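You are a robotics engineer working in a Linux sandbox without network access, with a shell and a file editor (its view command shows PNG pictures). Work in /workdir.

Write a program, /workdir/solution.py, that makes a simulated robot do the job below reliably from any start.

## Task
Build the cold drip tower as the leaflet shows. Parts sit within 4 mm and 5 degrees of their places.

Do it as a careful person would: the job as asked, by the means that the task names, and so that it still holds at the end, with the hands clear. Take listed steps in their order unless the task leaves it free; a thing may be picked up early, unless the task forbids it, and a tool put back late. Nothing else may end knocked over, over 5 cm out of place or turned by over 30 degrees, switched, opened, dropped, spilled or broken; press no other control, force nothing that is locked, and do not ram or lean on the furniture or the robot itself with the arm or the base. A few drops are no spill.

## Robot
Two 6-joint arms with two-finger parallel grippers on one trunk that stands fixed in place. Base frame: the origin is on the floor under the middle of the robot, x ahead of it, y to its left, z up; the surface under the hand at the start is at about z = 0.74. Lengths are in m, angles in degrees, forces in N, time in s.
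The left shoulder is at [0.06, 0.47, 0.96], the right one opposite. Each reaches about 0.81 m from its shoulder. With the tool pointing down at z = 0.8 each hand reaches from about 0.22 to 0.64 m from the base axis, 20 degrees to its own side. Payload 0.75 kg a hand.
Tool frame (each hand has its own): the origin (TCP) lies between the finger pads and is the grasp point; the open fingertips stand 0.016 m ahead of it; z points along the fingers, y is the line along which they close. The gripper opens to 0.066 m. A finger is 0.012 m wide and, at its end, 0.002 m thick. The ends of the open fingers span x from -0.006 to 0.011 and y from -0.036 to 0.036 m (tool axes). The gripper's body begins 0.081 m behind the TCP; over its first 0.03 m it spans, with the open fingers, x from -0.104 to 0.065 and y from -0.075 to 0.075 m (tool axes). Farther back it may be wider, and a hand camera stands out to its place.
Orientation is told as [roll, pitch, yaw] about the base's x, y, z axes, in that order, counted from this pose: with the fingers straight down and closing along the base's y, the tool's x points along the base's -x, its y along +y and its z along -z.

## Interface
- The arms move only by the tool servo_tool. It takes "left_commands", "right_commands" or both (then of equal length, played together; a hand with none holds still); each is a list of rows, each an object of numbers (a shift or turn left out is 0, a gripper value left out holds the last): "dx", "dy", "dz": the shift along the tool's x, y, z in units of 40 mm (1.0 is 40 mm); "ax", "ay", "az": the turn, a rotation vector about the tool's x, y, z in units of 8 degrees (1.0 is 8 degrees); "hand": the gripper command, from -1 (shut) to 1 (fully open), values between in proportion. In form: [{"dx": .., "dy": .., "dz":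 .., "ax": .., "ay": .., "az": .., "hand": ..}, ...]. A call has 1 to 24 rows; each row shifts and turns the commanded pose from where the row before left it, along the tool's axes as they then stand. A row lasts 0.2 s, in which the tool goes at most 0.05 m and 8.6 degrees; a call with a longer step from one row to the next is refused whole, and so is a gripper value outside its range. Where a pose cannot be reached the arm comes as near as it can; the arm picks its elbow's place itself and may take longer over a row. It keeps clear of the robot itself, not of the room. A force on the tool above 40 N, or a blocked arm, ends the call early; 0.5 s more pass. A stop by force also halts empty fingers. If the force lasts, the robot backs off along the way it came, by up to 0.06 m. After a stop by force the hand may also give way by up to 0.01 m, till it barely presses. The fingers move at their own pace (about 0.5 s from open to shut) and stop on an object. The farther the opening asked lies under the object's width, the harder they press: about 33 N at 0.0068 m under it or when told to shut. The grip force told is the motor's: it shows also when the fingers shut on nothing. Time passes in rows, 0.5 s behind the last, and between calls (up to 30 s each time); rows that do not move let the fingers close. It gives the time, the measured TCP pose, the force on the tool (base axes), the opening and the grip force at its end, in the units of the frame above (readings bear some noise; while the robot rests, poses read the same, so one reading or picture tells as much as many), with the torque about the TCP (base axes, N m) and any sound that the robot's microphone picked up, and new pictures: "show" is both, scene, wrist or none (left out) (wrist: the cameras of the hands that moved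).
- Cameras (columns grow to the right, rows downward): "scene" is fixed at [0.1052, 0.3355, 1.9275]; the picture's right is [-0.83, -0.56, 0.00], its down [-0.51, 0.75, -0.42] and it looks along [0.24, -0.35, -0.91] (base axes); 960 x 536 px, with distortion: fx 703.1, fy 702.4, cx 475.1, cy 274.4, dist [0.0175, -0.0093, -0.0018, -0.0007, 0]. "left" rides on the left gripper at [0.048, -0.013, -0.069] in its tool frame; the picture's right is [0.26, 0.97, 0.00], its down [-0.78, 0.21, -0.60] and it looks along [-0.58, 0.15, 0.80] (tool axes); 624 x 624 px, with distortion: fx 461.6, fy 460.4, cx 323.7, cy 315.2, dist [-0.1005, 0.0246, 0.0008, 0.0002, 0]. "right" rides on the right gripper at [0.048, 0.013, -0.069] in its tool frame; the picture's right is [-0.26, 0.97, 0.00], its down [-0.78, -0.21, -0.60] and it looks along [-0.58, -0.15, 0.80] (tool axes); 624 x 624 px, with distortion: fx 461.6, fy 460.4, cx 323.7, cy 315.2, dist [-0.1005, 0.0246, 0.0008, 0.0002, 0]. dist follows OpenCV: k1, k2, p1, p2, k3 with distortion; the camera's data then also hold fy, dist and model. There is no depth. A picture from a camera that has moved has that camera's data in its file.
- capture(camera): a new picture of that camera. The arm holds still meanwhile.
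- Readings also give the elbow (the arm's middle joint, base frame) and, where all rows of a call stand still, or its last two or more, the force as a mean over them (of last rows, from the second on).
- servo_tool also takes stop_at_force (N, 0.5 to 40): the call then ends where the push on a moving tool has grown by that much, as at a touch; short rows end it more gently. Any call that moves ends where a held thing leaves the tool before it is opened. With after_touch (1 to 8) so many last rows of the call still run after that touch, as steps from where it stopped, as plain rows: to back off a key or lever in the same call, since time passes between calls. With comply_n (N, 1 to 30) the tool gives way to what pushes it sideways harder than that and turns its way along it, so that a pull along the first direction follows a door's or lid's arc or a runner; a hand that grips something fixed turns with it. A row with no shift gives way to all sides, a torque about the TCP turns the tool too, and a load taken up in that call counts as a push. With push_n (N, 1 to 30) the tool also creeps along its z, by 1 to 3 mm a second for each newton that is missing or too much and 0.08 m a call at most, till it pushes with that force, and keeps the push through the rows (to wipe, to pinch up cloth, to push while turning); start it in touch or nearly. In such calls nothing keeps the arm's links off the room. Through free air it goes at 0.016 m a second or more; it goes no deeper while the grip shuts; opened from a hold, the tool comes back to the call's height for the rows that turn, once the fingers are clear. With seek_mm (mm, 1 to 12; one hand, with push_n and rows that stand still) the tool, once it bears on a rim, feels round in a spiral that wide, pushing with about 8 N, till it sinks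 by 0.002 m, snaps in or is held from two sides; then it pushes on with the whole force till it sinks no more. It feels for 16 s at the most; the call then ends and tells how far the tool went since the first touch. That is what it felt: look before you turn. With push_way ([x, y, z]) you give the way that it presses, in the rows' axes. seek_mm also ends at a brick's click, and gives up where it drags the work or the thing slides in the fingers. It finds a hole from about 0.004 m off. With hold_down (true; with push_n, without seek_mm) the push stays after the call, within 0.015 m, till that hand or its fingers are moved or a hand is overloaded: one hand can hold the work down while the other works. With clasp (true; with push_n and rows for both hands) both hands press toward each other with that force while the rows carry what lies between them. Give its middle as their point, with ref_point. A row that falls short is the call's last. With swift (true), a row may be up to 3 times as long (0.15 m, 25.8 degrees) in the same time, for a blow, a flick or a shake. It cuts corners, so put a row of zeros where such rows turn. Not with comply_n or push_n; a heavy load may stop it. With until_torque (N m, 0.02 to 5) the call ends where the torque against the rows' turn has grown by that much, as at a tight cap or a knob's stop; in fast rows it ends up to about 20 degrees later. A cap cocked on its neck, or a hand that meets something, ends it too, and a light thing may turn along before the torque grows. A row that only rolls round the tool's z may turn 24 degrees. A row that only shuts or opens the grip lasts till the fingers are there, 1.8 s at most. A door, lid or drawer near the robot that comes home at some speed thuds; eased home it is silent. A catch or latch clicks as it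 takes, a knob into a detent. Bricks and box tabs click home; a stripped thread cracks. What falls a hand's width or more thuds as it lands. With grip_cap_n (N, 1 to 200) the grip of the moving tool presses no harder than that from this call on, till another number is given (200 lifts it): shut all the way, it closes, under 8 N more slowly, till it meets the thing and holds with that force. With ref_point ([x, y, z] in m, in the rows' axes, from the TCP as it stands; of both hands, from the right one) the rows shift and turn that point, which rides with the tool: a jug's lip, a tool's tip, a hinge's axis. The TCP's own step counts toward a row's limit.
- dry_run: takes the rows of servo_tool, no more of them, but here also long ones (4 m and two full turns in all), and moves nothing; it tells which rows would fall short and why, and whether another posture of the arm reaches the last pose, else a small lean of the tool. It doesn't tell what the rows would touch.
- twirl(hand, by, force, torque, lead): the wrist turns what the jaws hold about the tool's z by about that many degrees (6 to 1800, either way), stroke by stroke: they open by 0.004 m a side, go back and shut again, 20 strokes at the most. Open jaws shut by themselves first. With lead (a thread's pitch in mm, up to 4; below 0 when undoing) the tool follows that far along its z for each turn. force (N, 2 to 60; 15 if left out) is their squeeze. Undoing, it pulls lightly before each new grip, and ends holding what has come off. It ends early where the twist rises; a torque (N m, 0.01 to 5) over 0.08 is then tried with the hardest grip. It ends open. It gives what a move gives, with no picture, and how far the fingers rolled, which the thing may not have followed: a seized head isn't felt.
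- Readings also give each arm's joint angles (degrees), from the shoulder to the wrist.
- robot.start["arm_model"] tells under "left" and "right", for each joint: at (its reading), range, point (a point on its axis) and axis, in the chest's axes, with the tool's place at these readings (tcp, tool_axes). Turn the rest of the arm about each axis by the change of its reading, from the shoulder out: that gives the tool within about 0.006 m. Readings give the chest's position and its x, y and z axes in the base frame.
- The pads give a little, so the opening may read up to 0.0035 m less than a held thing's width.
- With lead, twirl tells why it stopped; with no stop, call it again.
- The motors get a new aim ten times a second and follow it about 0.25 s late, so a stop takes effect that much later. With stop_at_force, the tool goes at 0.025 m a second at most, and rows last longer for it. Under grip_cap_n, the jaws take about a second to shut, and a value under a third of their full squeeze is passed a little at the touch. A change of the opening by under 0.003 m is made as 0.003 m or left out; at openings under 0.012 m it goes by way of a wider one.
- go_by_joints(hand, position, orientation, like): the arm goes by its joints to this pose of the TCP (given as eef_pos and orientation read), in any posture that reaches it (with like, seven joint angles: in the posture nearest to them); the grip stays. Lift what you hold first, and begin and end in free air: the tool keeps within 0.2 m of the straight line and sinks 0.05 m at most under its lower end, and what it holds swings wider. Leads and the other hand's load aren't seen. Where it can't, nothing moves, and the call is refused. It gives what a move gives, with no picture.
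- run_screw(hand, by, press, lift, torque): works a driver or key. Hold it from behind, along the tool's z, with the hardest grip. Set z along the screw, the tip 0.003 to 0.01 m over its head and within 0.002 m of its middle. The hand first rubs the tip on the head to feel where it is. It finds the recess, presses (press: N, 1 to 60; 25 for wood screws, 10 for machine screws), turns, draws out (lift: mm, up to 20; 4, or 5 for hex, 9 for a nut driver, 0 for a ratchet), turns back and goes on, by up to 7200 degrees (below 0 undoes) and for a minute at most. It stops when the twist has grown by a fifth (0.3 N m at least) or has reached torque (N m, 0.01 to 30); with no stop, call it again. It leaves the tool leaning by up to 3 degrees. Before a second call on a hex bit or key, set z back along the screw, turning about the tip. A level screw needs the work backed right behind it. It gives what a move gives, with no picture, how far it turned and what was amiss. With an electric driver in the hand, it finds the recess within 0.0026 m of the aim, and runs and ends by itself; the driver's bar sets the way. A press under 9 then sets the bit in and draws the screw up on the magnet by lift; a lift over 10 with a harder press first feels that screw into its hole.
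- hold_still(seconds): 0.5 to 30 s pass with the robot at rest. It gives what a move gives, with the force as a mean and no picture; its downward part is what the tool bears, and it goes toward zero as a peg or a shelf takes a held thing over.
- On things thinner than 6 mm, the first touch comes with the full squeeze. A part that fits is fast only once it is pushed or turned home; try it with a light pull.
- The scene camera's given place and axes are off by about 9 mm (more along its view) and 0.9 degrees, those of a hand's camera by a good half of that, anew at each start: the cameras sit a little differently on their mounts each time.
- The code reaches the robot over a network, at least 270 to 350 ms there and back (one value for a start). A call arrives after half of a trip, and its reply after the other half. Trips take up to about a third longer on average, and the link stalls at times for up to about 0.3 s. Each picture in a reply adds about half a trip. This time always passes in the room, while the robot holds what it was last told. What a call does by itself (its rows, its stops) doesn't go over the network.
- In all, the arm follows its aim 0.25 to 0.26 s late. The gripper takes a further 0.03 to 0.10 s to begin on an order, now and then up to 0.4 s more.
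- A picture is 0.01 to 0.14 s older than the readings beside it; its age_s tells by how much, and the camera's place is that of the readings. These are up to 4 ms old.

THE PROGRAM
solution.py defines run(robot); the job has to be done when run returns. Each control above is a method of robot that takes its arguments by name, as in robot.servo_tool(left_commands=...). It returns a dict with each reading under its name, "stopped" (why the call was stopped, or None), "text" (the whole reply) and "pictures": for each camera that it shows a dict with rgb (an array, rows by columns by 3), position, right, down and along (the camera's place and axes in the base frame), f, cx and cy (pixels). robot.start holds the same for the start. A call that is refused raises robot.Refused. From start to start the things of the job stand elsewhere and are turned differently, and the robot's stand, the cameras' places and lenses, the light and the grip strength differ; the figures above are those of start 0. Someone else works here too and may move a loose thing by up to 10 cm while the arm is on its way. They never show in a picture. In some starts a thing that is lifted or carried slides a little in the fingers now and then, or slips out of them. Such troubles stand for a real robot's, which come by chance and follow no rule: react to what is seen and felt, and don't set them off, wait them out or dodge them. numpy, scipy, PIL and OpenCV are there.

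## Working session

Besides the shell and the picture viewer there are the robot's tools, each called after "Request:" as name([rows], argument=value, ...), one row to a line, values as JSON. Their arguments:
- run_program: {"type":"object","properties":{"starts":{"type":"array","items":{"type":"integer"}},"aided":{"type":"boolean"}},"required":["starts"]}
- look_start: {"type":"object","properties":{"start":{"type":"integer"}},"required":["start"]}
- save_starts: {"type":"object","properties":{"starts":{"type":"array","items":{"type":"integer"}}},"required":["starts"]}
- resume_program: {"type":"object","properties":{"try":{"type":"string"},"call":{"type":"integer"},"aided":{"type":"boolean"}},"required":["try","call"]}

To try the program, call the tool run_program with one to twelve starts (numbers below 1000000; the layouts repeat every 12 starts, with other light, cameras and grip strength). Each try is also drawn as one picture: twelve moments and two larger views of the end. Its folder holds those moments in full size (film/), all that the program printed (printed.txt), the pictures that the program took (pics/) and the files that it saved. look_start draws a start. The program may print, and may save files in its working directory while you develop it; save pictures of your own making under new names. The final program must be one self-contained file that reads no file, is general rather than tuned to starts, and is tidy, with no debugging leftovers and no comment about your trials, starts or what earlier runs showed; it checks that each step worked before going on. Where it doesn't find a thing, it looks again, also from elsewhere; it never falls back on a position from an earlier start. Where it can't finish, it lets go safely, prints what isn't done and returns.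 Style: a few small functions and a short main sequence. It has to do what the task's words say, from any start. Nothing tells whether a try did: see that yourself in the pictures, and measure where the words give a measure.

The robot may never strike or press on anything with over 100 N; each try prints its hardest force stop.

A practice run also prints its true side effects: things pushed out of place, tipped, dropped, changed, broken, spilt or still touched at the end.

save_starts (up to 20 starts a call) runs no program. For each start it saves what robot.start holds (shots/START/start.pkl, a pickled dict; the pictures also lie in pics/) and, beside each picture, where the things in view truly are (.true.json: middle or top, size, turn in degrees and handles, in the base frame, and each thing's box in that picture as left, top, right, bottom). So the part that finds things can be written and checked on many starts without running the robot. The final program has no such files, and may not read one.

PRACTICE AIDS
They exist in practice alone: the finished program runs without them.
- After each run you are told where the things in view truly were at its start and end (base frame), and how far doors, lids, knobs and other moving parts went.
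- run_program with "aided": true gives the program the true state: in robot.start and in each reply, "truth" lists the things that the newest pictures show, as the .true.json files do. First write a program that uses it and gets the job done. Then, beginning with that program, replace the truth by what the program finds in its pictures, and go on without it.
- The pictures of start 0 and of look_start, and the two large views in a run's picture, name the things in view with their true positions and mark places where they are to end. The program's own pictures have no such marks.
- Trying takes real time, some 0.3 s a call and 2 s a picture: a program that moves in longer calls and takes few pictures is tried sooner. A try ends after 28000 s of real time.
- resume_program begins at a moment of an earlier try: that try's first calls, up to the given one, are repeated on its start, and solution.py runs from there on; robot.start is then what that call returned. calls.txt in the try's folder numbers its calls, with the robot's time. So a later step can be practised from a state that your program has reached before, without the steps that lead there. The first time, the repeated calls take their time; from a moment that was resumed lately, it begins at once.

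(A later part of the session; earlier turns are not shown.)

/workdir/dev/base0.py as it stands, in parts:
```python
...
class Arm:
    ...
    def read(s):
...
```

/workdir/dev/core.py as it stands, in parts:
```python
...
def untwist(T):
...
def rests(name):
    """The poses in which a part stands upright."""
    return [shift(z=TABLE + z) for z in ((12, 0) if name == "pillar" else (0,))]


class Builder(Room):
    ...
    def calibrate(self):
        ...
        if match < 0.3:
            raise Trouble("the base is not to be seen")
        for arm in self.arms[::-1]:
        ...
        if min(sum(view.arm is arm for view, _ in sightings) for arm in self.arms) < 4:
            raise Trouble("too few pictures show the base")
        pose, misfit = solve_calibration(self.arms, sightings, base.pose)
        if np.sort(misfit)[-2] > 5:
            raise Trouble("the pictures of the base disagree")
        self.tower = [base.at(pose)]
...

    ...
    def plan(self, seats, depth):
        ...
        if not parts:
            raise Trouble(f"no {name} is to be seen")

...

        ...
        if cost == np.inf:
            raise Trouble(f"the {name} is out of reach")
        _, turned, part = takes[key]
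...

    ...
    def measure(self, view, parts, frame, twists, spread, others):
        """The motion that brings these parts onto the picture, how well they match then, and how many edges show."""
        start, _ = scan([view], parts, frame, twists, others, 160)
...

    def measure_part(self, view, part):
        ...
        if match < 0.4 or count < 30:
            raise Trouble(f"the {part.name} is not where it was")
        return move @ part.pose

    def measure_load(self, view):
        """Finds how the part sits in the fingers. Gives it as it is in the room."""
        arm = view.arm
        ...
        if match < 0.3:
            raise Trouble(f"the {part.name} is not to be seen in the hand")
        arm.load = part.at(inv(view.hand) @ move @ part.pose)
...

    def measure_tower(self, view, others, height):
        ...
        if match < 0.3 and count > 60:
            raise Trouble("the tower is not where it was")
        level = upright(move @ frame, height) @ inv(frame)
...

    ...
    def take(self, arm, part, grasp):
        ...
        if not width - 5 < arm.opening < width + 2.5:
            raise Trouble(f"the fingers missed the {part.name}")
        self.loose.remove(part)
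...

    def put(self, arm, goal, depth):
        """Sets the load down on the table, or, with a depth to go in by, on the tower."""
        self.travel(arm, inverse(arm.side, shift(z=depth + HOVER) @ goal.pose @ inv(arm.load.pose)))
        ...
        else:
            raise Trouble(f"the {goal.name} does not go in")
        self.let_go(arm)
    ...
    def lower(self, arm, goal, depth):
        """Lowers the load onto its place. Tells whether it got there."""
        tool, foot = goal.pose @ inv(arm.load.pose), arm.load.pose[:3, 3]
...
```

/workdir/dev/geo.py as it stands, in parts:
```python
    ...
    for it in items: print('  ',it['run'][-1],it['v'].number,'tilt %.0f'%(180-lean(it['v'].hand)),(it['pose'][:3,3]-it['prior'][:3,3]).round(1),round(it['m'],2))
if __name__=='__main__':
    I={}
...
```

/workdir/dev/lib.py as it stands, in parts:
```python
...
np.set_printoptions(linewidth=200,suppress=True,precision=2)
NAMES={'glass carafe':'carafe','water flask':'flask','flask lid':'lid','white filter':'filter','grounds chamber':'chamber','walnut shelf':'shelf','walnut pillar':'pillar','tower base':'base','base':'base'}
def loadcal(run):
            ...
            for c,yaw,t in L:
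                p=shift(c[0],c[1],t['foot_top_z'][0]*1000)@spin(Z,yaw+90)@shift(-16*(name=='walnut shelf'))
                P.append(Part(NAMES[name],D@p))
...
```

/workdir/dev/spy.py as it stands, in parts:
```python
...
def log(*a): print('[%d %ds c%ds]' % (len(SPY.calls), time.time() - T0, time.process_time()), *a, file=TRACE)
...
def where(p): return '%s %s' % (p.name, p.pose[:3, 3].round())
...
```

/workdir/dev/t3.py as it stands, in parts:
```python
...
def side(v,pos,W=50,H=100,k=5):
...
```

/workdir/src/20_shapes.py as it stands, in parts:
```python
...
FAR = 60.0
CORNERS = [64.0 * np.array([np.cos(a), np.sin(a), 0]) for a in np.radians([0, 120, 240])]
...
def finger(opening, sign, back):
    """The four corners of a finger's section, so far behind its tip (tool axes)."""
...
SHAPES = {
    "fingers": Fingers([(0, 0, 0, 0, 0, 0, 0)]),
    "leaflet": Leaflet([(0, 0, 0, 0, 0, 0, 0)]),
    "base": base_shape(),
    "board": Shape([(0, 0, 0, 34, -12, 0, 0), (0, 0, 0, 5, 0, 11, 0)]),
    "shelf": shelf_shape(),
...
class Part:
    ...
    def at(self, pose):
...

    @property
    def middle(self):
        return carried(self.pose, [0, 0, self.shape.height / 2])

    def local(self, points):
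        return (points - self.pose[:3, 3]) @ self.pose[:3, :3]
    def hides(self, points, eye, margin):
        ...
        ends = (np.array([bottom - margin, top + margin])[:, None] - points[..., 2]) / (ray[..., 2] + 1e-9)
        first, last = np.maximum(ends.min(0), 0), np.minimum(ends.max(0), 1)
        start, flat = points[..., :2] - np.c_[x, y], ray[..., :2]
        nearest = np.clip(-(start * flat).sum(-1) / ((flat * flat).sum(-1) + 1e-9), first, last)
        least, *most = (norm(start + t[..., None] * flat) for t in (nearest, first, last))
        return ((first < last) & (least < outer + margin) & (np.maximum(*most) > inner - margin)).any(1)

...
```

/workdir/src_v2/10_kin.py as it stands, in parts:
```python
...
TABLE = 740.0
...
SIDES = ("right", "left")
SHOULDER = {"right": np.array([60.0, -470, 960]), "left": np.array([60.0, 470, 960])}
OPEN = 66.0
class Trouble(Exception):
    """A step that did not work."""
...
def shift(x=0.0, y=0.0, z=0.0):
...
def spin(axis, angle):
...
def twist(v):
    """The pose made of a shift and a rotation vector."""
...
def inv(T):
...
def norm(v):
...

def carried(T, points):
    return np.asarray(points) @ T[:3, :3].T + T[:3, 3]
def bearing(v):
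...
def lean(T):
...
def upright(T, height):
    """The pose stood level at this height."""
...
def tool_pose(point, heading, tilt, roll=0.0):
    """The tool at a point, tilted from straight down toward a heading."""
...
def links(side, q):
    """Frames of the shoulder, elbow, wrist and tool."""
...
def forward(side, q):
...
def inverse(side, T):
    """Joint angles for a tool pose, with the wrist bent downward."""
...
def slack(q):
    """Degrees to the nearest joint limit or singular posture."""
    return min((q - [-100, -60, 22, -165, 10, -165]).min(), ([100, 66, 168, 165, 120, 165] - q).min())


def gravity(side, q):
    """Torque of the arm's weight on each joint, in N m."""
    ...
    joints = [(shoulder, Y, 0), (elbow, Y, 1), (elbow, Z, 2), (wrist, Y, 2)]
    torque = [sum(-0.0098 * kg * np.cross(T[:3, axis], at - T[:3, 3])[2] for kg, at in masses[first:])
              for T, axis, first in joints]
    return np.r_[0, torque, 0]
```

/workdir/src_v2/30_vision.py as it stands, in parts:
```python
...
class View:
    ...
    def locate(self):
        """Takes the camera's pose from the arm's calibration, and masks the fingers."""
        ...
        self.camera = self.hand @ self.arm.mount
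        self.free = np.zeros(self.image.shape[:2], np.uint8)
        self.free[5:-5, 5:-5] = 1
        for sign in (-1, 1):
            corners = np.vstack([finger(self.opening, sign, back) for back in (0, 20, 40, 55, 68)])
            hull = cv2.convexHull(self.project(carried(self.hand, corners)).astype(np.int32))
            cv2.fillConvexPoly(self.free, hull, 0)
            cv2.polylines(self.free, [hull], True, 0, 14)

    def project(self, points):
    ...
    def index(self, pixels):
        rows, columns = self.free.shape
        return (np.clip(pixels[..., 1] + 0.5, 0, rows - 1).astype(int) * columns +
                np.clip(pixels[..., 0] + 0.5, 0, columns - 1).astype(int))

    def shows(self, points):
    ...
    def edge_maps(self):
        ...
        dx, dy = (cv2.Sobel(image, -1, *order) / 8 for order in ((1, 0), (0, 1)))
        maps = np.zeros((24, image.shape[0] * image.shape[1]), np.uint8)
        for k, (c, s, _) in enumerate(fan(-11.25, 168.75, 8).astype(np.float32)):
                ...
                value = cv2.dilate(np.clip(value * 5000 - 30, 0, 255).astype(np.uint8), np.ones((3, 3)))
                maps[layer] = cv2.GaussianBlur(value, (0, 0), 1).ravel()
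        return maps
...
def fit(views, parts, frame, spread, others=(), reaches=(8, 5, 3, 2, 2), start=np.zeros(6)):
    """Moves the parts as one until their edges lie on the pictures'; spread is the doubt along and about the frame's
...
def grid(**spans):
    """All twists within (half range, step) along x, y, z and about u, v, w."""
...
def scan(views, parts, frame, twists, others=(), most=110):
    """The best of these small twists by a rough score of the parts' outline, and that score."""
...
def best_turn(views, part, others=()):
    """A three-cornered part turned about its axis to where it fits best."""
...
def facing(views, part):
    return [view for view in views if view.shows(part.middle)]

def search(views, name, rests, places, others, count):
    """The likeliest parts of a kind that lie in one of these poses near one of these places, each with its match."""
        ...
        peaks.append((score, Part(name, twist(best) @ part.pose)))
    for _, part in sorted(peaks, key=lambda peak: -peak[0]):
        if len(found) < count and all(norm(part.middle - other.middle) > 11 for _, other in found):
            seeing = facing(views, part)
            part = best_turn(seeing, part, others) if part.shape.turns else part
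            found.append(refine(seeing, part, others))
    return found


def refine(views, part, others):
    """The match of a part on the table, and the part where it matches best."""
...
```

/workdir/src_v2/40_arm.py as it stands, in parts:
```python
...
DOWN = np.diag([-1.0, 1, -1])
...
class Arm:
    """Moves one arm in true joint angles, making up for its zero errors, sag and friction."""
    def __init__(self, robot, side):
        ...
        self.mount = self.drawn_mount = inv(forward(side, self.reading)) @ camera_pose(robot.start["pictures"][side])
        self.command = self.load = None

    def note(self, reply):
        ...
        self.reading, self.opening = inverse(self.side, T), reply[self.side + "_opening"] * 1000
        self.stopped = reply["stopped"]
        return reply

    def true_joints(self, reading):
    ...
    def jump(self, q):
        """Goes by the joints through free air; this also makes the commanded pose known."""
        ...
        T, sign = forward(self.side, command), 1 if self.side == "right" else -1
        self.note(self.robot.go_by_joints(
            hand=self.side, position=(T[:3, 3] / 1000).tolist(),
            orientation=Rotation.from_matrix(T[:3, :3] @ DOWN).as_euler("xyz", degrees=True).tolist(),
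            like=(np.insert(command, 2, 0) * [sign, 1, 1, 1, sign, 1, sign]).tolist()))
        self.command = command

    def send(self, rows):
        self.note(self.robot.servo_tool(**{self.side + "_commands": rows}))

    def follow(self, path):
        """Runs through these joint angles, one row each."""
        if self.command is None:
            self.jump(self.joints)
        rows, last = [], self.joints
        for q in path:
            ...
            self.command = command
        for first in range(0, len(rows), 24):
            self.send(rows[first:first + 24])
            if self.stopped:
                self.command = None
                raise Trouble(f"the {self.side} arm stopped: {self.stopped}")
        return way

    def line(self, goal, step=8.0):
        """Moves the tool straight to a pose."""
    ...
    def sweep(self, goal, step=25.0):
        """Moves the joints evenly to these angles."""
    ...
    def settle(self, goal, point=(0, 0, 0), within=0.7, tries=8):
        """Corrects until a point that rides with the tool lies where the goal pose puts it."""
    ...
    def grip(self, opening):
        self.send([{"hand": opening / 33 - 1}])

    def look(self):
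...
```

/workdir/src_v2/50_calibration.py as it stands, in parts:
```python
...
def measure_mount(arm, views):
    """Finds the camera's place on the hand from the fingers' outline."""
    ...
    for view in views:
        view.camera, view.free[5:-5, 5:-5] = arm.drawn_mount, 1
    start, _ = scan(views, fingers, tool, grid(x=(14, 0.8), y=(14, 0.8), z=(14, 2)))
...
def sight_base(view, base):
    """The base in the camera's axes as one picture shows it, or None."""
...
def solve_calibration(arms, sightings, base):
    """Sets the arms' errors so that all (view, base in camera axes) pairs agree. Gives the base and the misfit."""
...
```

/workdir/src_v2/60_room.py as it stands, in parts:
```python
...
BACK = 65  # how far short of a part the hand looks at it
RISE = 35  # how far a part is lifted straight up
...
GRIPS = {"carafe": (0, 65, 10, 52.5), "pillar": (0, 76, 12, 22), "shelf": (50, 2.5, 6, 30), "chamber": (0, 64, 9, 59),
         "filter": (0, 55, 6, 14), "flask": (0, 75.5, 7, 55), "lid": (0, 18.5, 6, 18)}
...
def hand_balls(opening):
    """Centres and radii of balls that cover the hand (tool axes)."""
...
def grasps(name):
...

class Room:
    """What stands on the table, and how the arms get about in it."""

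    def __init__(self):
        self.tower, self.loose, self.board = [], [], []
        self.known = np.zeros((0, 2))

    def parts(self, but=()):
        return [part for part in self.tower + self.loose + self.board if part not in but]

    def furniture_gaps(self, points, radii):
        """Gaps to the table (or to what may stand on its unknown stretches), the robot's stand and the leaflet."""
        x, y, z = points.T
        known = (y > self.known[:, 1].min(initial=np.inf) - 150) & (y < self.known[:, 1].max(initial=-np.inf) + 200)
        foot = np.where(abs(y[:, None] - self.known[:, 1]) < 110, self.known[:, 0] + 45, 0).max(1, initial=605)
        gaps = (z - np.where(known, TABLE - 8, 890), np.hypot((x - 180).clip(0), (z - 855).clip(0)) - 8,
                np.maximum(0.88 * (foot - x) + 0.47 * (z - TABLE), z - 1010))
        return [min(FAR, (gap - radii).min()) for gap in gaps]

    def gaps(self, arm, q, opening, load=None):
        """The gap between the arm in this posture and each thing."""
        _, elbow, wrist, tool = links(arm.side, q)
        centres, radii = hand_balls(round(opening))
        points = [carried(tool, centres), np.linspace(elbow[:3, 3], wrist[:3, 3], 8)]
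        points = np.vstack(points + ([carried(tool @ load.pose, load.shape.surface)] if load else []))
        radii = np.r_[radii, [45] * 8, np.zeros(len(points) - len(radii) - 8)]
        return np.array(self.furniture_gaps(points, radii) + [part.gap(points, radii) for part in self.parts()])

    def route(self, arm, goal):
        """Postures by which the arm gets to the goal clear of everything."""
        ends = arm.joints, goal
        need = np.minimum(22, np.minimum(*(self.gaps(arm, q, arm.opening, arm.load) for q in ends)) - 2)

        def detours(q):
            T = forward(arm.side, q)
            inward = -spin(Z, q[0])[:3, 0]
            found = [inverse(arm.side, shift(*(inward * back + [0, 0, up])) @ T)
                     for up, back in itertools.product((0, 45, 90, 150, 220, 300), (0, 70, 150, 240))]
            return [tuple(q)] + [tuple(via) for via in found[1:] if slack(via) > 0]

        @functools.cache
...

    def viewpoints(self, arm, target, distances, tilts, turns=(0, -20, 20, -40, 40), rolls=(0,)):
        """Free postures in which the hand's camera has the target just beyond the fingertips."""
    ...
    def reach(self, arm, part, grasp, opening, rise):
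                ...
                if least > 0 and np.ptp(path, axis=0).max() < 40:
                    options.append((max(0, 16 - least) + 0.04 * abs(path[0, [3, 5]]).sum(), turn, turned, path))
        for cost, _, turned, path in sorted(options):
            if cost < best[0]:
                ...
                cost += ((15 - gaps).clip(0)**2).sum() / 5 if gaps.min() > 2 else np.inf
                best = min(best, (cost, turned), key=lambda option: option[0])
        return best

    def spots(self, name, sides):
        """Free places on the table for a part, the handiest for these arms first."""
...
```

```bash
cd /workdir && python3 - <<'EOF'
s=open('src/10_kin.py').read()
s=s.replace("min((q - [-100, -60, 22, -165, 10, -165]).min(), ([100, 66, 168, 165, 120, 165] - q).min())",
            "min((q - [-100, -60, 22, -158, 10, -158]).min(), ([100, 66, 168, 158, 118, 158] - q).min())")
s=s.replace('''def gravity(side, q):''','''def stride(side, a, b):
    """Roughly how far the hand's parts move between two postures."""
    return norm(forward(side, a)[:3, 3] - forward(side, b)[:3, 3]) + 1.5 * abs(a - b).max()


def gravity(side, q):''')
s=s.replace('''def carried(T, points):''','''def first(option):
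    return option[0]


def carried(T, points):''')
s=s.replace("for kg, at in masses[first:])\n              for T, axis, first in joints]","for kg, at in masses[borne:])\n              for T, axis, borne in joints]")
open('src/10_kin.py','w').write(s)

s=open('src/20_shapes.py').read()
s=s.replace('''        first, last = np.maximum(ends.min(0), 0), np.minimum(ends.max(0), 1)''','''        enter, leave = np.maximum(ends.min(0), 0), np.minimum(ends.max(0), 1)''')
s=s.replace("1e-9), first, last)","1e-9), enter, leave)").replace("(nearest, first, last)","(nearest, enter, leave)").replace("((first < last) &","((enter < leave) &")
s=s.replace('''    def local(self, points):''','''    @property
    def surface(self):
        return carried(self.pose, self.shape.surface)

    def local(self, points):''')
open('src/20_shapes.py','w').write(s)

s=open('src/30_vision.py').read()
s=s.replace('''        self.free = np.zeros(self.image.shape[:2], np.uint8)
        self.free[5:-5, 5:-5] = 1
        for sign in (-1, 1):
            corners = np.vstack([finger(self.opening, sign, back) for back in (0, 20, 40, 55, 68)])
            hull = cv2.convexHull(self.project(carried(self.hand, corners)).astype(np.int32))
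            cv2.fillConvexPoly(self.free, hull, 0)
            cv2.polylines(self.free, [hull], True, 0, 14)
''','''        self.free = np.zeros(self.image[::2, ::2].shape[:2], np.uint8)
        self.free[3:-3, 3:-3] = 1
        for sign in (-1, 1):
            corners = np.vstack([finger(self.opening, sign, back) for back in (0, 20, 40, 55, 68)])
            hull = cv2.convexHull((self.project(carried(self.hand, corners)) / 2 + 0.5).astype(np.int32))
            cv2.fillConvexPoly(self.free, hull, 0)
            cv2.polylines(self.free, [hull], True, 0, 6)
''')
s=s.replace('''        rows, columns = self.free.shape
        return (np.clip(pixels[..., 1] + 0.5, 0, rows - 1).astype(int) * columns +
                np.clip(pixels[..., 0] + 0.5, 0, columns - 1).astype(int))
''','''        """Where the pixels lie in the flattened maps, which have half the picture's size."""
        rows, columns = self.free.shape
        return (np.clip(pixels[..., 1] / 2 + 0.5, 0, rows - 1).astype(int) * columns +
                np.clip(pixels[..., 0] / 2 + 0.5, 0, columns - 1).astype(int))
''')
s=s.replace("maps = np.zeros((24, image.shape[0] * image.shape[1]), np.uint8)","maps = np.zeros((24, self.free.size), np.uint8)")
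s=s.replace("maps[layer] = cv2.GaussianBlur(value, (0, 0), 1).ravel()","maps[layer] = cv2.GaussianBlur(value, (0, 0), 1)[::2, ::2].ravel()")
s=s.replace('''    for _, part in sorted(peaks, key=lambda peak: -peak[0]):''','''    for _, part in sorted(peaks, key=first, reverse=True):''')
s=s.replace('''            seeing = facing(views, part)
            part = best_turn(seeing, part, others) if part.shape.turns else part
            found.append(refine(seeing, part, others))
    return found
''','''            part = best_turn(facing(views, part), part, others) if part.shape.turns else part
            found.append(refine(views, part, others))
    return found
''')
a=s.index('def refine(');b=s.index('# ----',a) if '# ----' in s[a:] else len(s)
s=s[:a]+'''def refine(views, part, others, spread=(4, 4, 0.01, 0.01, 0.01, 4)):
    """The match of a part, and the part where it matches best."""
    move, match, count = fit(facing(views, part), [part], shift(*part.middle), spread, others, (5, 3, 2))
    return match * count / (count + 20), part.at(move @ part.pose)


'''+s[b:]
s=s.replace('''    return [view for view in views if view.shows(part.middle)]''','''    return [view for view in views if view.shows(np.vstack([part.middle, part.surface])).mean() > 0.3]''')
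open('src/30_vision.py','w').write(s)

s=open('src/50_calibration.py').read()
s=s.replace("view.free[5:-5, 5:-5]","view.free[3:-3, 3:-3]")
open('src/50_calibration.py','w').write(s)

s=open('src/40_arm.py').read()
s=s.replace('''        self.command = self.load = None
''','''        self.command = self.load = self.way_out = None
''')
s=s.replace('''        self.stopped = reply["stopped"]
        return reply
''','''
    def call(self, control, **arguments):
        """Runs one of the robot's controls and sees that it went through and that the load is still held."""
        try:
            reply = control(**arguments)
        except self.robot.Refused as refusal:
            self.command = None
            raise Trouble(f"the {self.side} arm refused: {refusal}") from None
        self.note(reply)
        amiss = reply["stopped"] or ("out of reach" in reply["text"] and "out of reach")
        if amiss:
            self.command = self.reading if "now the measured one" in reply["text"] else None
        if self.load and self.opening < 4:
            lost, self.load = self.load, None
            raise Trouble(f"the {lost.name} has slipped out of the {self.side} hand")
        if amiss:
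            raise Trouble(f"the {self.side} arm stopped: {amiss}")
''')
s=s.replace('''        self.note(self.robot.go_by_joints(
            hand=self.side, position=(T[:3, 3] / 1000).tolist(),
            orientation=Rotation.from_matrix(T[:3, :3] @ DOWN).as_euler("xyz", degrees=True).tolist(),
            like=(np.insert(command, 2, 0) * [sign, 1, 1, 1, sign, 1, sign]).tolist()))
''','''        self.call(self.robot.go_by_joints, hand=self.side, position=(T[:3, 3] / 1000).tolist(),
                  orientation=Rotation.from_matrix(T[:3, :3] @ DOWN).as_euler("xyz", degrees=True).tolist(),
                  like=(np.insert(command, 2, 0) * [sign, 1, 1, 1, sign, 1, sign]).tolist())
''')
s=s.replace('''        self.note(self.robot.servo_tool(**{self.side + "_commands": rows}))
''','''        for start in range(0, len(rows), 24):
            self.call(self.robot.servo_tool, **{self.side + "_commands": rows[start:start + 24]})
''')
s=s.replace('''        if self.command is None:
            self.jump(self.joints)
''','''        if min(map(slack, path)) < min(-4, slack(self.joints) - 1):
            raise Trouble(f"the {self.side} arm can't reach there")
        if self.command is None:
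            self.jump(self.joints)
''')
s=s.replace('''        for first in range(0, len(rows), 24):
            self.send(rows[first:first + 24])
            if self.stopped:
                self.command = None
                raise Trouble(f"the {self.side} arm stopped: {self.stopped}")
        return way
''','''        self.send(rows)
        return way
''')
s=s.replace('''        self.send([{"hand": opening / 33 - 1}])
''','''        if abs(opening - self.opening) > 3:
            self.send([{"hand": opening / 33 - 1}])
''')
open('src/40_arm.py','w').write(s)

s=open('src/60_room.py').read()
a=s.index('class Room:');b=s.index('    def viewpoints(')
s=s[:a]+'''class Room:
    """What stands on the table, and how the arms get about in it."""

    def __init__(self):
        self.tower, self.loose, self.fixtures = [], [], []
        self.near_corner, self.far_corner = np.full(2, np.inf), np.full(2, -np.inf)  # of where parts have stood
        self.dice = np.random.default_rng(0)

    def parts(self, but=()):
        return [part for part in self.tower + self.loose + self.fixtures if part not in but]

    def furniture_gaps(self, points, radii):
        """Gaps to the table, or to what may stand on its unknown stretches, and to the robot's stand."""
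        x, y, z = points.T
        known = (y > self.near_corner[1] - 130) & (y < self.far_corner[1] + 180)
        gaps = z - np.where(known, TABLE - 8, 890), np.hypot((x - 180).clip(0), (z - 855).clip(0)) - 8
        return [min(FAR, (gap - radii).min()) for gap in gaps]

    def gaps(self, arm, q, opening, load=None):
        """The gap between the arm in this posture and each thing."""
        _, elbow, wrist, tool = links(arm.side, q)
        centres, radii = hand_balls(round(opening))
        points = [carried(tool, centres), np.linspace(elbow[:3, 3], wrist[:3, 3], 8)]
        points = np.vstack(points + ([carried(tool, load.surface)] if load else []))
        radii = np.r_[radii, [45] * 8, np.zeros(len(points) - len(radii) - 8)]
        return np.array(self.furniture_gaps(points, radii) + [part.gap(points, radii) for part in self.parts()])

    def route(self, arm, goal):
        """Postures by which the arm gets to the goal clear of everything. Ways grow at random from both ends until
        two meet; the longer that takes, the less room they need."""
        ends = [(forward(arm.side, q)[:3, 3], self.gaps(arm, q, arm.opening, arm.load)) for q in (arm.joints, goal)]

        def free(q):
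            here = forward(arm.side, q)[:3, 3]
            need = np.min([gaps - 2 + 0.2 * care * norm(here - end) for end, gaps in ends], axis=0)
            return (self.gaps(arm, q, arm.opening, arm.load) >= np.minimum(need, 12 + 36 * care)).all()

        def clear(a, b):
            path = np.linspace(a, b, int(stride(arm.side, a, b) / 12) + 2)
            return all(free(q) for start in (4, 0, 2, 6, 1, 3, 5, 7) for q in path[start::8])

        own, other = [[arm.joints]], [[goal]]
        for attempt in range(1500):
            care, spread = 0.995**attempt, min(attempt, 50)
            way = own[int(len(own) * self.dice.random()**2)]
            step = shift(*self.dice.normal([0, 0, 50], [spread, spread, 40]) * self.dice.uniform(0.3, 1.5))
            bend = twist(np.r_[0, 0, 0, self.dice.normal(0, [0.02, 0.12, 0.2]) * spread])
            via = inverse(arm.side, step @ forward(arm.side, way[-1]) @ bend) if attempt else way[-1]
            if not attempt or slack(via) > 0 and clear(way[-1], via):
                own.append(way + [via])
                back = min(other, key=lambda way: stride(arm.side, way[-1], via))
                if clear(via, back[-1]):
                    return shortened((own[-1] + back[::-1])[::-1 if attempt % 2 else 1], clear)
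            own, other = other, own
        raise Trouble(f"no free way for the {arm.side} arm")

'''+s[b:]
s=s.replace('''class Room:''','''def shortened(way, clear):
    """The stops of a way after its start, without those that can be skipped."""
    if len(way) == 1:
        return []
    far = next((i for i in range(len(way) - 1, 1, -1) if clear(way[0], way[i])), 1)
    return [way[far]] + shortened(way[far:], clear)


class Room:''')
s=s.replace("best = min(best, (cost, turned), key=lambda option: option[0])","best = min(best, (cost, turned), key=first)")
s=s.replace("for cost, _, turned, path in sorted(options):","for cost, turned, path in sorted(options, key=first):").replace(".sum(), turn, turned, path))",".sum(), turned, path))")
a=s.index('    def spots(')
s=s[:a]+'''    def spots(self, name, sides, shun=0):
        """Free places on the table for a part; first come those handy for these arms and beyond shun from the tower."""
        rated, chosen = [], []
        lanes = [np.arange(low, high, 20) for low, high in zip(self.near_corner, self.far_corner)]
        for x, y, turn in itertools.product(*lanes, (0, 30, 60, 90) if SHAPES[name].turns else (0,)):
            spot = Part(name, shift(x, y, TABLE) @ spin(Z, turn))
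            points, far = spot.surface, max(norm(SHOULDER[side][:2] - [x, y]) for side in sides)
            if far < 680 and (points[:, :2] > np.maximum(self.near_corner, [230, -np.inf])).all() and \\
                    points[:, 1].max() < self.far_corner[1]:
                gap = min(part.gap(points) for part in self.parts())
                if gap > 10:
                    rated.append((abs(far - 470) - 2.5 * gap + 5 * max(0, shun - norm(self.tower[0].local(points)).min()), spot))
        for _, spot in sorted(rated, key=first):
            if len(chosen) < 6 and all(norm(spot.middle - other.middle) > 35 for other in chosen):
                chosen.append(spot)
        return chosen


'''
open('src/60_room.py','w').write(s)
EOF
cat > src/70_builder.py <<'EOF'
# ---------------------------------------------------------------- looking and handling

MIDDLE = [np.zeros(3)]
# The leaflet's steps: part, its seats, their height over the table, how far it goes in.
STEPS = [("carafe", MIDDLE, 22, 7), *[("pillar", CORNERS, 22, 14)] * 3, ("shelf", MIDDLE, 122, 26),
         ("chamber", MIDDLE, 122, 12), ("filter", MIDDLE, 140, 58), *[("pillar", CORNERS, 134, 14)] * 3,
         ("shelf", MIDDLE, 234, 26), ("flask", MIDDLE, 234, 12), ("lid", MIDDLE, 316, 8)]
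PLACES = np.array(list(itertools.product(range(171, 770, 49), range(-600, 540, 49))))
HOVER = 20  # how far over the mouth of its seat a part is looked at
RELAY = 45  # the cost of setting a part down on the way
NUDGES = [(0, 0), (0, 0), (1.8, 0), (-0.9, 1.6), (-0.9, -1.6), (-2.4, 0), (1.2, 2.1), (1.2, -2.1)]


def rests(name):
    """The poses in which a part stands upright."""
    return [shift(z=TABLE + z) for z in ((12, 0) if name == "pillar" else (0,))]


def places_near(point, reach):
    return PLACES[norm(PLACES - point[:2]) < reach]


def parked(side):
    sign = np.sign(SHOULDER[side][1])
    return inverse(side, tool_pose((330, 520 * sign, 1070), 10 * sign, 0))


def seated(part, seat):
    error = inv(seat.pose) @ part.pose
    return norm(error[:2, 3]) < 5 and abs(error[2, 3]) < 4 and lean(error) < 4


class Builder(Room):
    def __init__(self, robot):
        super().__init__()
        self.arms = [Arm(robot, side) for side in SIDES]
        self.working, self.rounds, self.setbacks = None, 0, 0

    @property
    def steps(self):
        """The steps still to be done."""
        return STEPS[max(len(self.tower) - 1, 0):]

    def seats(self):
        """The empty seats for the next step."""
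        name, corners, height, _ = self.steps[0]
        seats = [Part(name, self.tower[0].pose @ shift(*corner[:2], height)) for corner in corners]
        return [seat for seat in seats if all(norm(seat.middle - part.middle) > 5 for part in self.tower if part.name == name)]

    def travel(self, arm, goal, opening=None):
        """Takes the arm to a posture, once the other one is out of the way."""
        if self.working not in (None, arm):
            self.park()
        self.working = arm
        if opening and opening < arm.opening:
            arm.grip(opening)
        for q in self.route(arm, goal):
            arm.sweep(q)
        if opening:
            arm.grip(opening)

    def park(self):
        if self.working:
            self.travel(self.working, parked(self.working.side))
            self.working.jump(parked(self.working.side))
            self.working = None

    # ------------------------------------------------------------ the table

    def look_at(self, arm, target, distances, tilts, turns):
        """A list with a picture of the target, if the hand can get one."""
        for q in self.viewpoints(arm, target, distances, tilts, turns):
            self.travel(arm, q, OPEN)
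            return [arm.look()]
        return []

    def overview(self):
        """Pictures of the table and the tower's top, from other directions each time."""
        views, turns = [], np.roll([0, 25, -25], -self.rounds)
        self.rounds += 1
        for arm in sorted(self.arms, key=lambda arm: arm is not self.working):
            for x, y in ((340, 400), (580, 400), (580, 130), (340, 130)):
                target = np.array([x, np.copysign(y, SHOULDER[arm.side][1]), TABLE + 20])
                views += self.look_at(arm, target, (400, 460), (-12, 0, 10, 20, 30), turns)
            for tilts in ((10, 20), (45, 35)) if self.tower else ():
                views += self.look_at(arm, self.tower[-1].middle, (300, 360), tilts, turns)
        return views

    def calibrate(self):
        """Finds the base, each arm's errors and the leaflet. Gives the pictures taken for it."""
        for arm in self.arms:
            arm.zero, arm.flex = np.zeros(6), np.zeros(6)
            arm.jump(parked(arm.side)) if arm.command is None else None
        views = self.overview()
        for arm in self.arms:
            measure_mount(arm, [view for view in views if view.arm is arm])
        match, base = max((found for view in views for found in
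                           search([view], "base", rests("base"), places_near([470, 0], 370), (), 1)), key=first)
        if match < 0.3:
            raise Trouble("the base is not to be seen")
        behind = shift(*base.pose[:3, 3]) @ shift(x=100)
        self.fixtures = [Part("leaflet", behind)]
        for arm in self.arms[::-1]:
            views += self.look_round(arm, base, [view.reading for view in facing(views, base) if view.arm is arm])
        sightings = [(view, seen) for view in facing(views, base) if (seen := sight_base(view, base)) is not None]
        if min(sum(view.arm is arm for view, _ in sightings) for arm in self.arms) < 4:
            raise Trouble("too few pictures show the base")
        pose, misfit = solve_calibration(self.arms, sightings, base.pose)
        if np.sort(misfit)[-2] > 5:
            raise Trouble("the pictures of the base disagree")
        self.tower = [base.at(pose)]
        for view in views:
            view.locate()
        leanings = [shift(z=TABLE) @ spin(Z, angle) for angle in np.arange(-5, 5.1, 2)]
        match, leaflet = max(search(views, "leaflet", leanings, places_near(behind[:2, 3] + [50, 0], 200), self.tower, 3), key=first)
        self.fixtures = [leaflet] if match > 0.5 else self.fixtures
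        return views

    def look_round(self, arm, base, used):
        """Pictures of the base from postures as unlike each other and those used as can be."""
        free = np.array(list(self.viewpoints(arm, base.middle, (250, 330, 410), (-10, 10, 25, 40), rolls=(-35, 0, 35))))
        views, used = [], used or [arm.reading]
        for _ in range(5 if len(free) else 0):
            used.append(free[np.min([norm((free - q) * [2, 2, 2, 1, 1, 1]) for q in used], axis=0).argmax()])
            self.travel(arm, used[-1])
            views.append(arm.look())
        return views

    def survey(self, views=None):
        """Finds the tower and the loose parts, looking again from elsewhere while one is missing."""
        for _ in range(3):
            views = views or self.overview()
            self.find_tower(views)
            missing = self.find_loose(views)
            if self.steps[0][0] in missing and self.find_at_seat(views):
                missing.remove(self.steps[0][0]) if False else missing.pop(0)
            if not missing:
                return
            views = None

    def find_tower(self, views):
        base, others = self.tower[0], self.parts(self.tower[:1])
        if refine(views, base, others)[0] < 0.45:
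            turned = shift(z=TABLE) @ spin(Z, bearing(base.pose[:, 0]))
            match, found = max(search(views, "base", [turned], places_near(base.middle, 160), (), 3), key=first)
            if match < 0.3:
                raise Trouble("the base is not to be seen")
            self.move_tower(found.pose @ inv(base.pose))

    def move_tower(self, move):
        for part in self.tower:
            part.pose = move @ part.pose

    def find_loose(self, views):
        """Checks the loose parts and searches for those that are not where they were. Gives the names still missing."""
        missing = [step[0] for step in self.steps]
        self.loose = [part for part in self.loose if not facing(views, part) or refine(views, part, self.parts([part]))[0] > 0.4]
        for part in self.loose:
            missing.remove(part.name)
        rated = [found for name in dict.fromkeys(missing) for found in
                 search(views, name, rests(name), PLACES, self.tower, 2 * sum(step[0] == name for step in STEPS) + 2)]
        new = []
        for match, part in sorted(rated, key=first, reverse=True):
            inside = carried(part.pose, part.shape.surface * [0.7, 0.7, 1])
            if match > 0.3 and part.name in missing and all(other.gap(inside) > 1 for other in self.tower + self.loose + new):
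                new.append(part)
                missing.remove(part.name)
        for match, part in [refine(views, part, [*self.parts(), *(p for p in new if p is not part)]) for part in new]:
            if match > 0.4:
                self.add_loose(part)
            else:
                missing.append(part.name)
        return missing

    def add_loose(self, part):
        self.loose.append(part)
        if part.pose[2, 3] > TABLE + 10:
            self.fixtures.append(Part("board", part.pose))
        points = np.vstack([part.surface, self.tower[0].surface])[:, :2]
        self.near_corner, self.far_corner = np.minimum(self.near_corner, points.min(0)), np.maximum(self.far_corner, points.max(0))

    def find_at_seat(self, views):
        """Looks whether the next part has got into a seat, or lies askew on it."""
        starts = [twist(v) for v in grid(u=(10, 10), v=(10, 10))]
        tried = [(*refine(views, seat.at(seat.pose @ shift(z=lean(start) / 2) @ start), self.parts(), [4, 4, 4, 5, 5, 4]), seat)
                 for seat in self.seats() for start in starts]
        match, part, seat = max(tried, key=first)
        if match > 0.4:
            self.tower.append(seat) if seated(part, seat) else self.loose.append(part)
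        return match > 0.4

    # ------------------------------------------------------------ planning a move

    def options(self, parts, opening, rise):
        """For each arm and grasp: the cost of the handiest of these parts, that part turned to suit, and as it is."""
        return {(arm, i): min(((*self.reach(arm, part, grasp, opening, rise), part) for part in parts), key=first)
                for arm in self.arms for i, (grasp, _) in enumerate(grasps(parts[0].name))}

    def plan(self):
        """The next move toward the hardest empty seat: arm, grasp, part, goal, and how far it goes in there."""
        name, _, _, depth = self.steps[0]
        parts = [part for part in self.loose if part.name == name]
        choices = [(grasp, cost + self.dice.uniform(0, 12 * self.setbacks)) for grasp, cost in grasps(name)]
        if not parts:
            raise Trouble(f"no {name} is to be seen")

        def cheapest(takes, puts):
            return min(((takes[key][0] + puts[key][0] + choices[key[1]][1], key) for key in takes), key=first)

        takes = self.options(parts, approach_opening(name), RISE)
        puts = max((self.options([seat], release_opening(name), depth + HOVER) for seat in self.seats()),
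                   key=lambda puts: cheapest(puts, puts)[0])
        moves = [(*cheapest(takes, puts), puts)]
        if moves[0][0] > RELAY + cheapest(takes, takes)[0] / 2 + cheapest(puts, puts)[0] / 2:
            for spot in self.spots(name, {cheapest(ends, ends)[1][0].side for ends in (takes, puts)}):
                stops = self.options([spot], approach_opening(name), RISE)
                cost, key = cheapest(takes, stops)
                moves.append((cost + cheapest(stops, puts)[0] + RELAY, key, stops))
        cost, key, goals = min(moves, key=first)
        if cost == np.inf:
            raise Trouble(f"the {name} is out of reach")
        _, turned, part = takes[key]
        part.pose = turned.pose
        return key[0], choices[key[1]][0], part, goals[key][1], depth * (goals is puts)

    # ------------------------------------------------------------ measuring from close by

    def measure(self, view, parts, frame, twists, spread, others):
        """The motion that brings these parts onto the picture, how well they match then, and how many edges show."""
        start, _ = scan([view], parts, frame, twists, others, 160)
        return max((fit([view], parts, frame, spread, others, start=guess) for guess in (np.zeros(6), start)),
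                   key=lambda found: found[1])

    def measure_part(self, view, part, tilt=0.2):
        twists = grid(x=(8, 0.8), y=(8, 0.8), w=(4 * part.shape.turns, 1))
        spread = [3, 3, 1, tilt, tilt, 3 if part.shape.turns else 0.01]
        move, match, count = self.measure(view, [part], part.pose, twists, spread, self.parts([part]))
        if match < 0.4 or count < 20:
            raise Trouble(f"the {part.name} is not where it was")
        return part.at(move @ part.pose)

    def measure_load(self, view):
        """Finds how the part sits in the fingers. Gives it as it is in the room."""
        arm, pads, tried = view.arm, view.hand @ shift(3, 0, 8), []
        for slid in (0, -14, 14, -28, 28):
            part = arm.load.at(pads @ spin(Y, slid) @ inv(pads) @ view.hand @ arm.load.pose)
            move, match, _ = self.measure(view, [part], pads, grid(x=(9, 0.75), z=(12, 1), v=(8, 1)),
                                          [1.5, 0.4, 1.5, 0.6, 3, 0.6], self.parts())
            tried.append((match - abs(slid) / 300, part.at(move @ part.pose)))
            if tried[-1][0] > 0.5:
                break
        match, part = max(tried, key=first)
        if match < 0.3:
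            raise Trouble(f"the {part.name} is not to be seen in the hand")
        arm.load = part.at(inv(view.hand) @ part.pose)
        return part

    def measure_tower(self, view, load, height):
        """Sets the tower where this picture shows it at a height. Gives its shift."""
        frame = self.tower[0].pose @ shift(z=height - TABLE)
        twists = grid(x=(4, 0.8), y=(4, 0.8), w=(2, 1))
        move, match, count = self.measure(view, self.tower, frame, twists, [1, 1, 0.6, 0.1, 0.1, 0.6], self.loose + [load])
        if match < 0.3 and count > 60:
            raise Trouble("the tower is not where it was")
        level = upright(move @ frame, height) @ inv(frame)
        self.move_tower(level)
        return level

    # ------------------------------------------------------------ handling

    def take(self, arm, part, grasp):
        opening, width = approach_opening(part.name), GRIPS[part.name][3]
        self.travel(arm, inverse(arm.side, part.pose @ grasp @ shift(z=-BACK)), opening)
        arm.way_out = arm.pose
        for back in (28, 0):
            part.pose = self.measure_part(arm.look(), part).pose
            tool = part.pose @ grasp @ shift(z=-back)
            arm.line(tool, 6)
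            arm.settle(tool, within=1.2 + back / 20, tries=4)
        held = inv(arm.pose) @ part.pose
        arm.grip(0)
        if not width - 5 < arm.opening < width + 2.5:
            arm.grip(opening)
            raise Trouble(f"the fingers missed the {part.name}")
        self.loose.remove(part)
        arm.load = part.at(shift(y=-carried(held, grasp[:3, 3])[1]) @ held)
        arm.way_out = shift(z=RISE) @ arm.pose
        arm.line(shift(z=14) @ arm.pose, 3)
        arm.line(arm.way_out, 6)
        arm.way_out = None
        self.measure_load(arm.look())

    def put(self, arm, goal, depth):
        """Sets the load down on the table, or, with a depth to go in by, on the tower."""
        height = (depth or 20) + HOVER
        self.travel(arm, inverse(arm.side, shift(z=height) @ goal.pose @ inv(arm.load.pose)))
        arm.way_out = arm.pose
        for nudge in NUDGES:
            view = arm.look()
            load = self.measure_load(view)
            if depth:
                goal.pose = self.measure_tower(view, load, goal.pose[2, 3]) @ goal.pose
            if self.lower(arm, goal.at(shift(*nudge) @ goal.pose), depth):
                return self.let_go(arm, goal, depth)
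            arm.line(shift(z=height + goal.pose[2, 3] - (arm.pose @ arm.load.pose)[2, 3]) @ arm.pose, 4)
        raise Trouble(f"the {goal.name} does not go in")

    def lower(self, arm, goal, depth):
        """Lowers the load onto its place. Tells whether it got there."""
        tool, foot = goal.pose @ inv(arm.load.pose), arm.load.pose[:3, 3]
        arm.line(shift(z=depth + 4) @ tool, 5)
        arm.settle(shift(z=depth + 4) @ tool, foot, within=0.7 if depth else 2)
        for height in ([depth - 6] if depth > 10 else []) + [-1]:
            arm.line(shift(z=height) @ tool, 2.5)
            if carried(arm.pose, foot)[2] - goal.pose[2, 3] > max(height, 0) + 3.5:
                return False
        view = arm.look()
        load = self.measure_load(view)
        if depth:
            self.measure_tower(view, load, goal.pose[2, 3])
        error = inv(goal.pose) @ load.pose
        return error[2, 3] < 4 and lean(error) < 4

    def let_go(self, arm, goal, depth):
        """Opens the hand, draws it back and looks whether the part stands as it should."""
        arm.load, tool = None, arm.pose
        arm.way_out = tool @ shift(z=-BACK)
        arm.grip(release_opening(goal.name))
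        arm.line(tool @ shift(z=-25), 4)
        arm.line(arm.way_out, 8)
        arm.way_out = None
        seen = self.measure_part(arm.look(), goal, 1.5)
        if not depth:
            self.add_loose(goal.at(upright(seen.pose, TABLE)))
        elif seated(seen, goal):
            self.tower.append(min(self.seats(), key=lambda seat: norm(seat.middle - goal.middle)))
        else:
            raise Trouble(f"the {goal.name} does not sit right")

    def free_hand(self):
        """Backs the working hand off, and sets what it holds down well away from the tower."""
        arm = self.working
        if arm and arm.way_out is not None:
            way_out, arm.way_out = arm.way_out, None
            arm.line(way_out, 4)
        if arm and arm.load:
            name, grasp = arm.load.name, inv(arm.load.pose)
            options = [self.reach(arm, spot, grasp, release_opening(name), 20 + HOVER) for spot in self.spots(name, [arm.side], 190)]
            options = [(cost + 4 * rank + self.dice.uniform(0, 12 * self.setbacks), spot)
                       for rank, (cost, spot) in enumerate(options) if cost < np.inf]
            if not options:
                raise Trouble(f"no free place for the {name}")
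            self.put(arm, min(options, key=first)[1], 0)

    def advance(self):
        """Does the next step, after getting its bearings if need be."""
        if not self.tower:
            self.survey(self.calibrate())
        elif self.setbacks:
            todo = len(self.steps)
            self.free_hand()
            self.survey()
            if len(self.steps) < todo:
                return
        for _ in range(4):
            arm, grasp, part, goal, depth = self.plan()
            self.take(arm, part, grasp)
            self.put(arm, goal, depth)
            if depth:
                return
        raise Trouble(f"the {part.name} does not get nearer to the tower")


def run(robot):
    builder = Builder(robot)
    while builder.steps and builder.setbacks < 7:
        try:
            builder.advance()
            builder.setbacks = 0
        except Trouble as trouble:
            print(f"Setback: {trouble}.")
            builder.setbacks += 1
    for last_move in (builder.free_hand, builder.park):
        try:
            last_move()
        except Trouble as trouble:
            print(f"Setback: {trouble}.")
    print("Not built in: " + ", ".join(step[0] for step in builder.steps) if builder.steps else "The tower is built.")
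EOF
python3 - <<'EOF'
s=open('/workdir/src/70_builder.py').read()
s=s.replace('''            missing = self.find_loose(views)
            if self.steps[0][0] in missing and self.find_at_seat(views):
                missing.remove(self.steps[0][0]) if False else missing.pop(0)
''','''            missing, name = self.find_loose(views), self.steps[0][0]
            if name in missing and self.find_at_seat(views):
                missing.remove(name)
''')
s=s.replace('''            arm.jump(parked(arm.side)) if arm.command is None else None
''','''            if not self.rounds:
                arm.jump(parked(arm.side))
''')
open('/workdir/src/70_builder.py','w').write(s)
EOF
python3 dev/build.py dev/spy.py && python3 -c "
import sys; sys.path.insert(0,'dev'); import core"
```

```text
(no output)
```

```bash
cd /workdir/dev && cat > dry.py <<'EOF'
"""offline planning test: dry.py first last [shake]"""
from lib import *
import json,time
LEAF={0:(741,-80),1:(622,-72),2:(715,-206),4:(771,2),5:(710,-56),6:(729,-74),7:(718,60),8:(717,22),9:(776,65),10:(709,60),11:(703,-114),3:(715,40)}
def layout(s):
    T={}
    for cam in ('scene','left','right'):
        d=json.load(open(f'/workdir/shots/{s}/pics/000_{cam}.true.json'))
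        d=d if isinstance(d,list) else d.get('things',d)
        for t in d:
            if t['name'] in NAMES: T[(t['name'],tuple(t['centre']))]=t
    return [Part(NAMES[n],shift(c[0]*1000,c[1]*1000,t['foot_top_z'][0]*1000)@spin(Z,t['yaw']+90)@shift(-16*(n=='walnut shelf'))) for (n,c),t in T.items()]
class DryArm(Arm):
    def __init__(s,robot,side):
        s.side=side; s.zero=s.flex=s.bias=np.zeros(6); s.reading=parked(side); s.opening=66; s.load=s.way_out=None; s.command=0; s.dist=0
        s.mount=shift(48,13 if side=='right' else -13,-69); sg=1 if side=='right' else -1
        s.mount[:3,:3]=np.array([[-.26*sg,.97,0],[-.78,-.21*sg,-.6],[-.58,-.15*sg,.8]]).T; s.mount=twist(untwist(s.mount))
    def follow(s,path):
        if min(map(slack,path))<min(-4,slack(s.joints)-1): raise Trouble('cant reach %s'%min(map(slack,path)))
        for q in path:
            s.dist+=stride(s.side,s.reading,q); s.reading=q
            if s.load: B.lean=max(B.lean,lean(s.pose@s.load.pose))
            B.top=max(B.top,s.pose[2,3])
        return np.zeros(6)
    def jump(s,q): s.reading=q
    def learn(s,*a): pass
    def grip(s,o): s.opening=o if o else GRIPS[B.steps[0][0]][3]-1.5
    def look(s): return s
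core.Arm=DryArm
class Dry(Builder):
    def measure_part(s,v,part,tilt=0): return part.at(part.pose)
    def measure_load(s,v): return v.load.at(v.pose@v.load.pose)
    def measure_tower(s,*a): return np.eye(4)
    def plan(s):
        r=Builder.plan(s); s.log.append('%s%s%.0f%s'%(r[2].name[:2],r[0].side[0].upper(),180-lean(r[1]),'' if r[4] else '>(%d,%d)'%tuple(r[3].pose[:2,3]))); return r
    def route(s,arm,goal):
        t=time.time(); r=Builder.route(s,arm,goal); t=time.time()-t
        if t>1.5: s.log.append('[route %.0fs %d]'%(t,len(r)))
        return r
if __name__=='__main__':
  for s in range(int(sys.argv[1]),int(sys.argv[2])):
    B=Dry(None); B.log=[]; B.lean=B.top=0; P=layout(s%12); t0=time.time()
    B.fixtures=[Part('leaflet',shift(LEAF[s%12][0]-96,LEAF[s%12][1],740))]
    if s>=12:
        rng=np.random.default_rng(s)
        for p in P:
            if p.name!='pillar' and (p.name=='base' or rng.random()<.4):
                for _ in range(50):
                    q=p.at(shift(*(spin(Z,rng.uniform(0,360))[:3,0]*rng.uniform(40,90)))@p.pose@spin(Z,rng.uniform(-15,15)))
                    if min(o.gap(q.surface) for o in P+B.fixtures if o is not p)>(25 if p.name=='base' else 12) and q.surface[:,0].min()>min(o.surface[:,0].min() for o in P): p.pose=q.pose; break
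    B.tower=[p for p in P if p.name=='base']
    for p in P:
        if p.name!='base': B.add_loose(p)
    if len(B.loose)!=13: print(s,'has',len(B.loose)); continue
    fails=0
    while B.steps and B.setbacks<3:
        try:
            if B.setbacks: B.free_hand(); B.overview()
            for _ in range(4):
                a,g,p,goal,d=B.plan(); B.take(a,p,g); B.put(a,goal,d)
                if d: break
            B.setbacks=0
        except Trouble as e:
            B.log.append('!!'+str(e)); B.setbacks+=1
    print(s,'OK' if not B.steps else 'FAIL',B.tower[0].pose[:2,3].round(),'%.0fs lean %.0f top %.0f dist %.0f'%(time.time()-t0,B.lean,B.top,sum(a.dist for a in B.arms)/1000),' '.join(B.log),flush=True)
EOF
export OMP_NUM_THREADS=1 OPENBLAS_NUM_THREADS=1; (python3 dry.py 0 6 > /tmp/d0.txt 2>&1 &); python3 dry.py 6 12 > /tmp/d1.txt 2>&1; sleep 20; cat /tmp/d0.txt /tmp/d1.txt
```

```text
0 OK [ 539. -124.] 52s lean 31 top 1242 dist 27 caR10 piR46 piL38 piL10>(341,-46) piR10 shR20 chR20 fiR20 piL10>(341,33) piR30 piL46 piL20>(341,-6) piR10 shL54 flR30 liR30
1 OK [405. -64.] 52s lean 18 top 1164 dist 22 caR0 piL30 piL30 piL10 shL10 chR20 fiR10 piL38 piL38 piL20 shL20 [route 2s 2] flR20 liR20
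2 OK [ 470. -183.] 38s lean 22 top 1197 dist 26 caR10 piR30 piR46 piL10>(318,-7) piR10 shR0 chR10 fiR10 piL46 piL20>(318,-7) piR10 piL20>(318,-7) piR10 shR30 flR10 liR20
3 OK [484.  28.] 23s lean 21 top 1248 dist 21 caL20 piL20 piL20 piL10 shL10 chR30 fiL30 piL30 piL30 piL10 shL20 flR46 liR46
4 OK [524. -29.] 35s lean 20 top 1245 dist 23 caR20 piL46 piL20 piL38 shL20 chR30 fiR30 piL54 piL30 piL46 shL30 flR38 liR46
5 OK [ 488. -114.] 43s lean 20 top 1174 dist 29 caR10 piR46 piL10>(359,-34) piR10 piL30 shR10 chR10 fiR10 piL10>(339,5) piR20 piL38 piL20>(339,5) piR10 shL38 flR20 liR30
6 OK [422. -74.] 33s lean 17 top 1205 dist 22 caR10 piL30 piL38 piL10 shL10 chR10 fiR10 piL46 piL38 piL20 shL30 flR20 liR20
7 OK [464.  20.] 40s lean 19 top 1219 dist 21 caL20 piL30 piL20 piL10 shL10 chL30 fiR30 piL38 piL20 piL10 shL20 flR38 liR38
8 OK [499.  26.] 45s lean 15 top 1238 dist 22 caR30 piL30 piL20 piL10 shL10 chR30 fiL30 piL38 piL30 piL10 shL20 flL38 liR46
9 OK [500.  -8.] 22s lean 16 top 1170 dist 21 caR20 piL38 piL30 piL10 shL10 chL30 fiR30 piL46 piL38 piL20 shL20 flR38 liR46
10 OK [473.  31.] 31s lean 16 top 1200 dist 23 caR20 piL20 piL10 piL20 shL0 chR30 fiR30 piL30 piL20 piL10 shL10 flR46 liL38
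11 OK [ 449. -112.] 54s lean 21 top 1187 dist 31 caR10 piL20 piR38 piL10>(316,-58) piR10 shR10 chR10 fiR10 piL10>(316,1) piR20 piL30 piL20>(316,1) piR10 shL38 flR20 liR30
```

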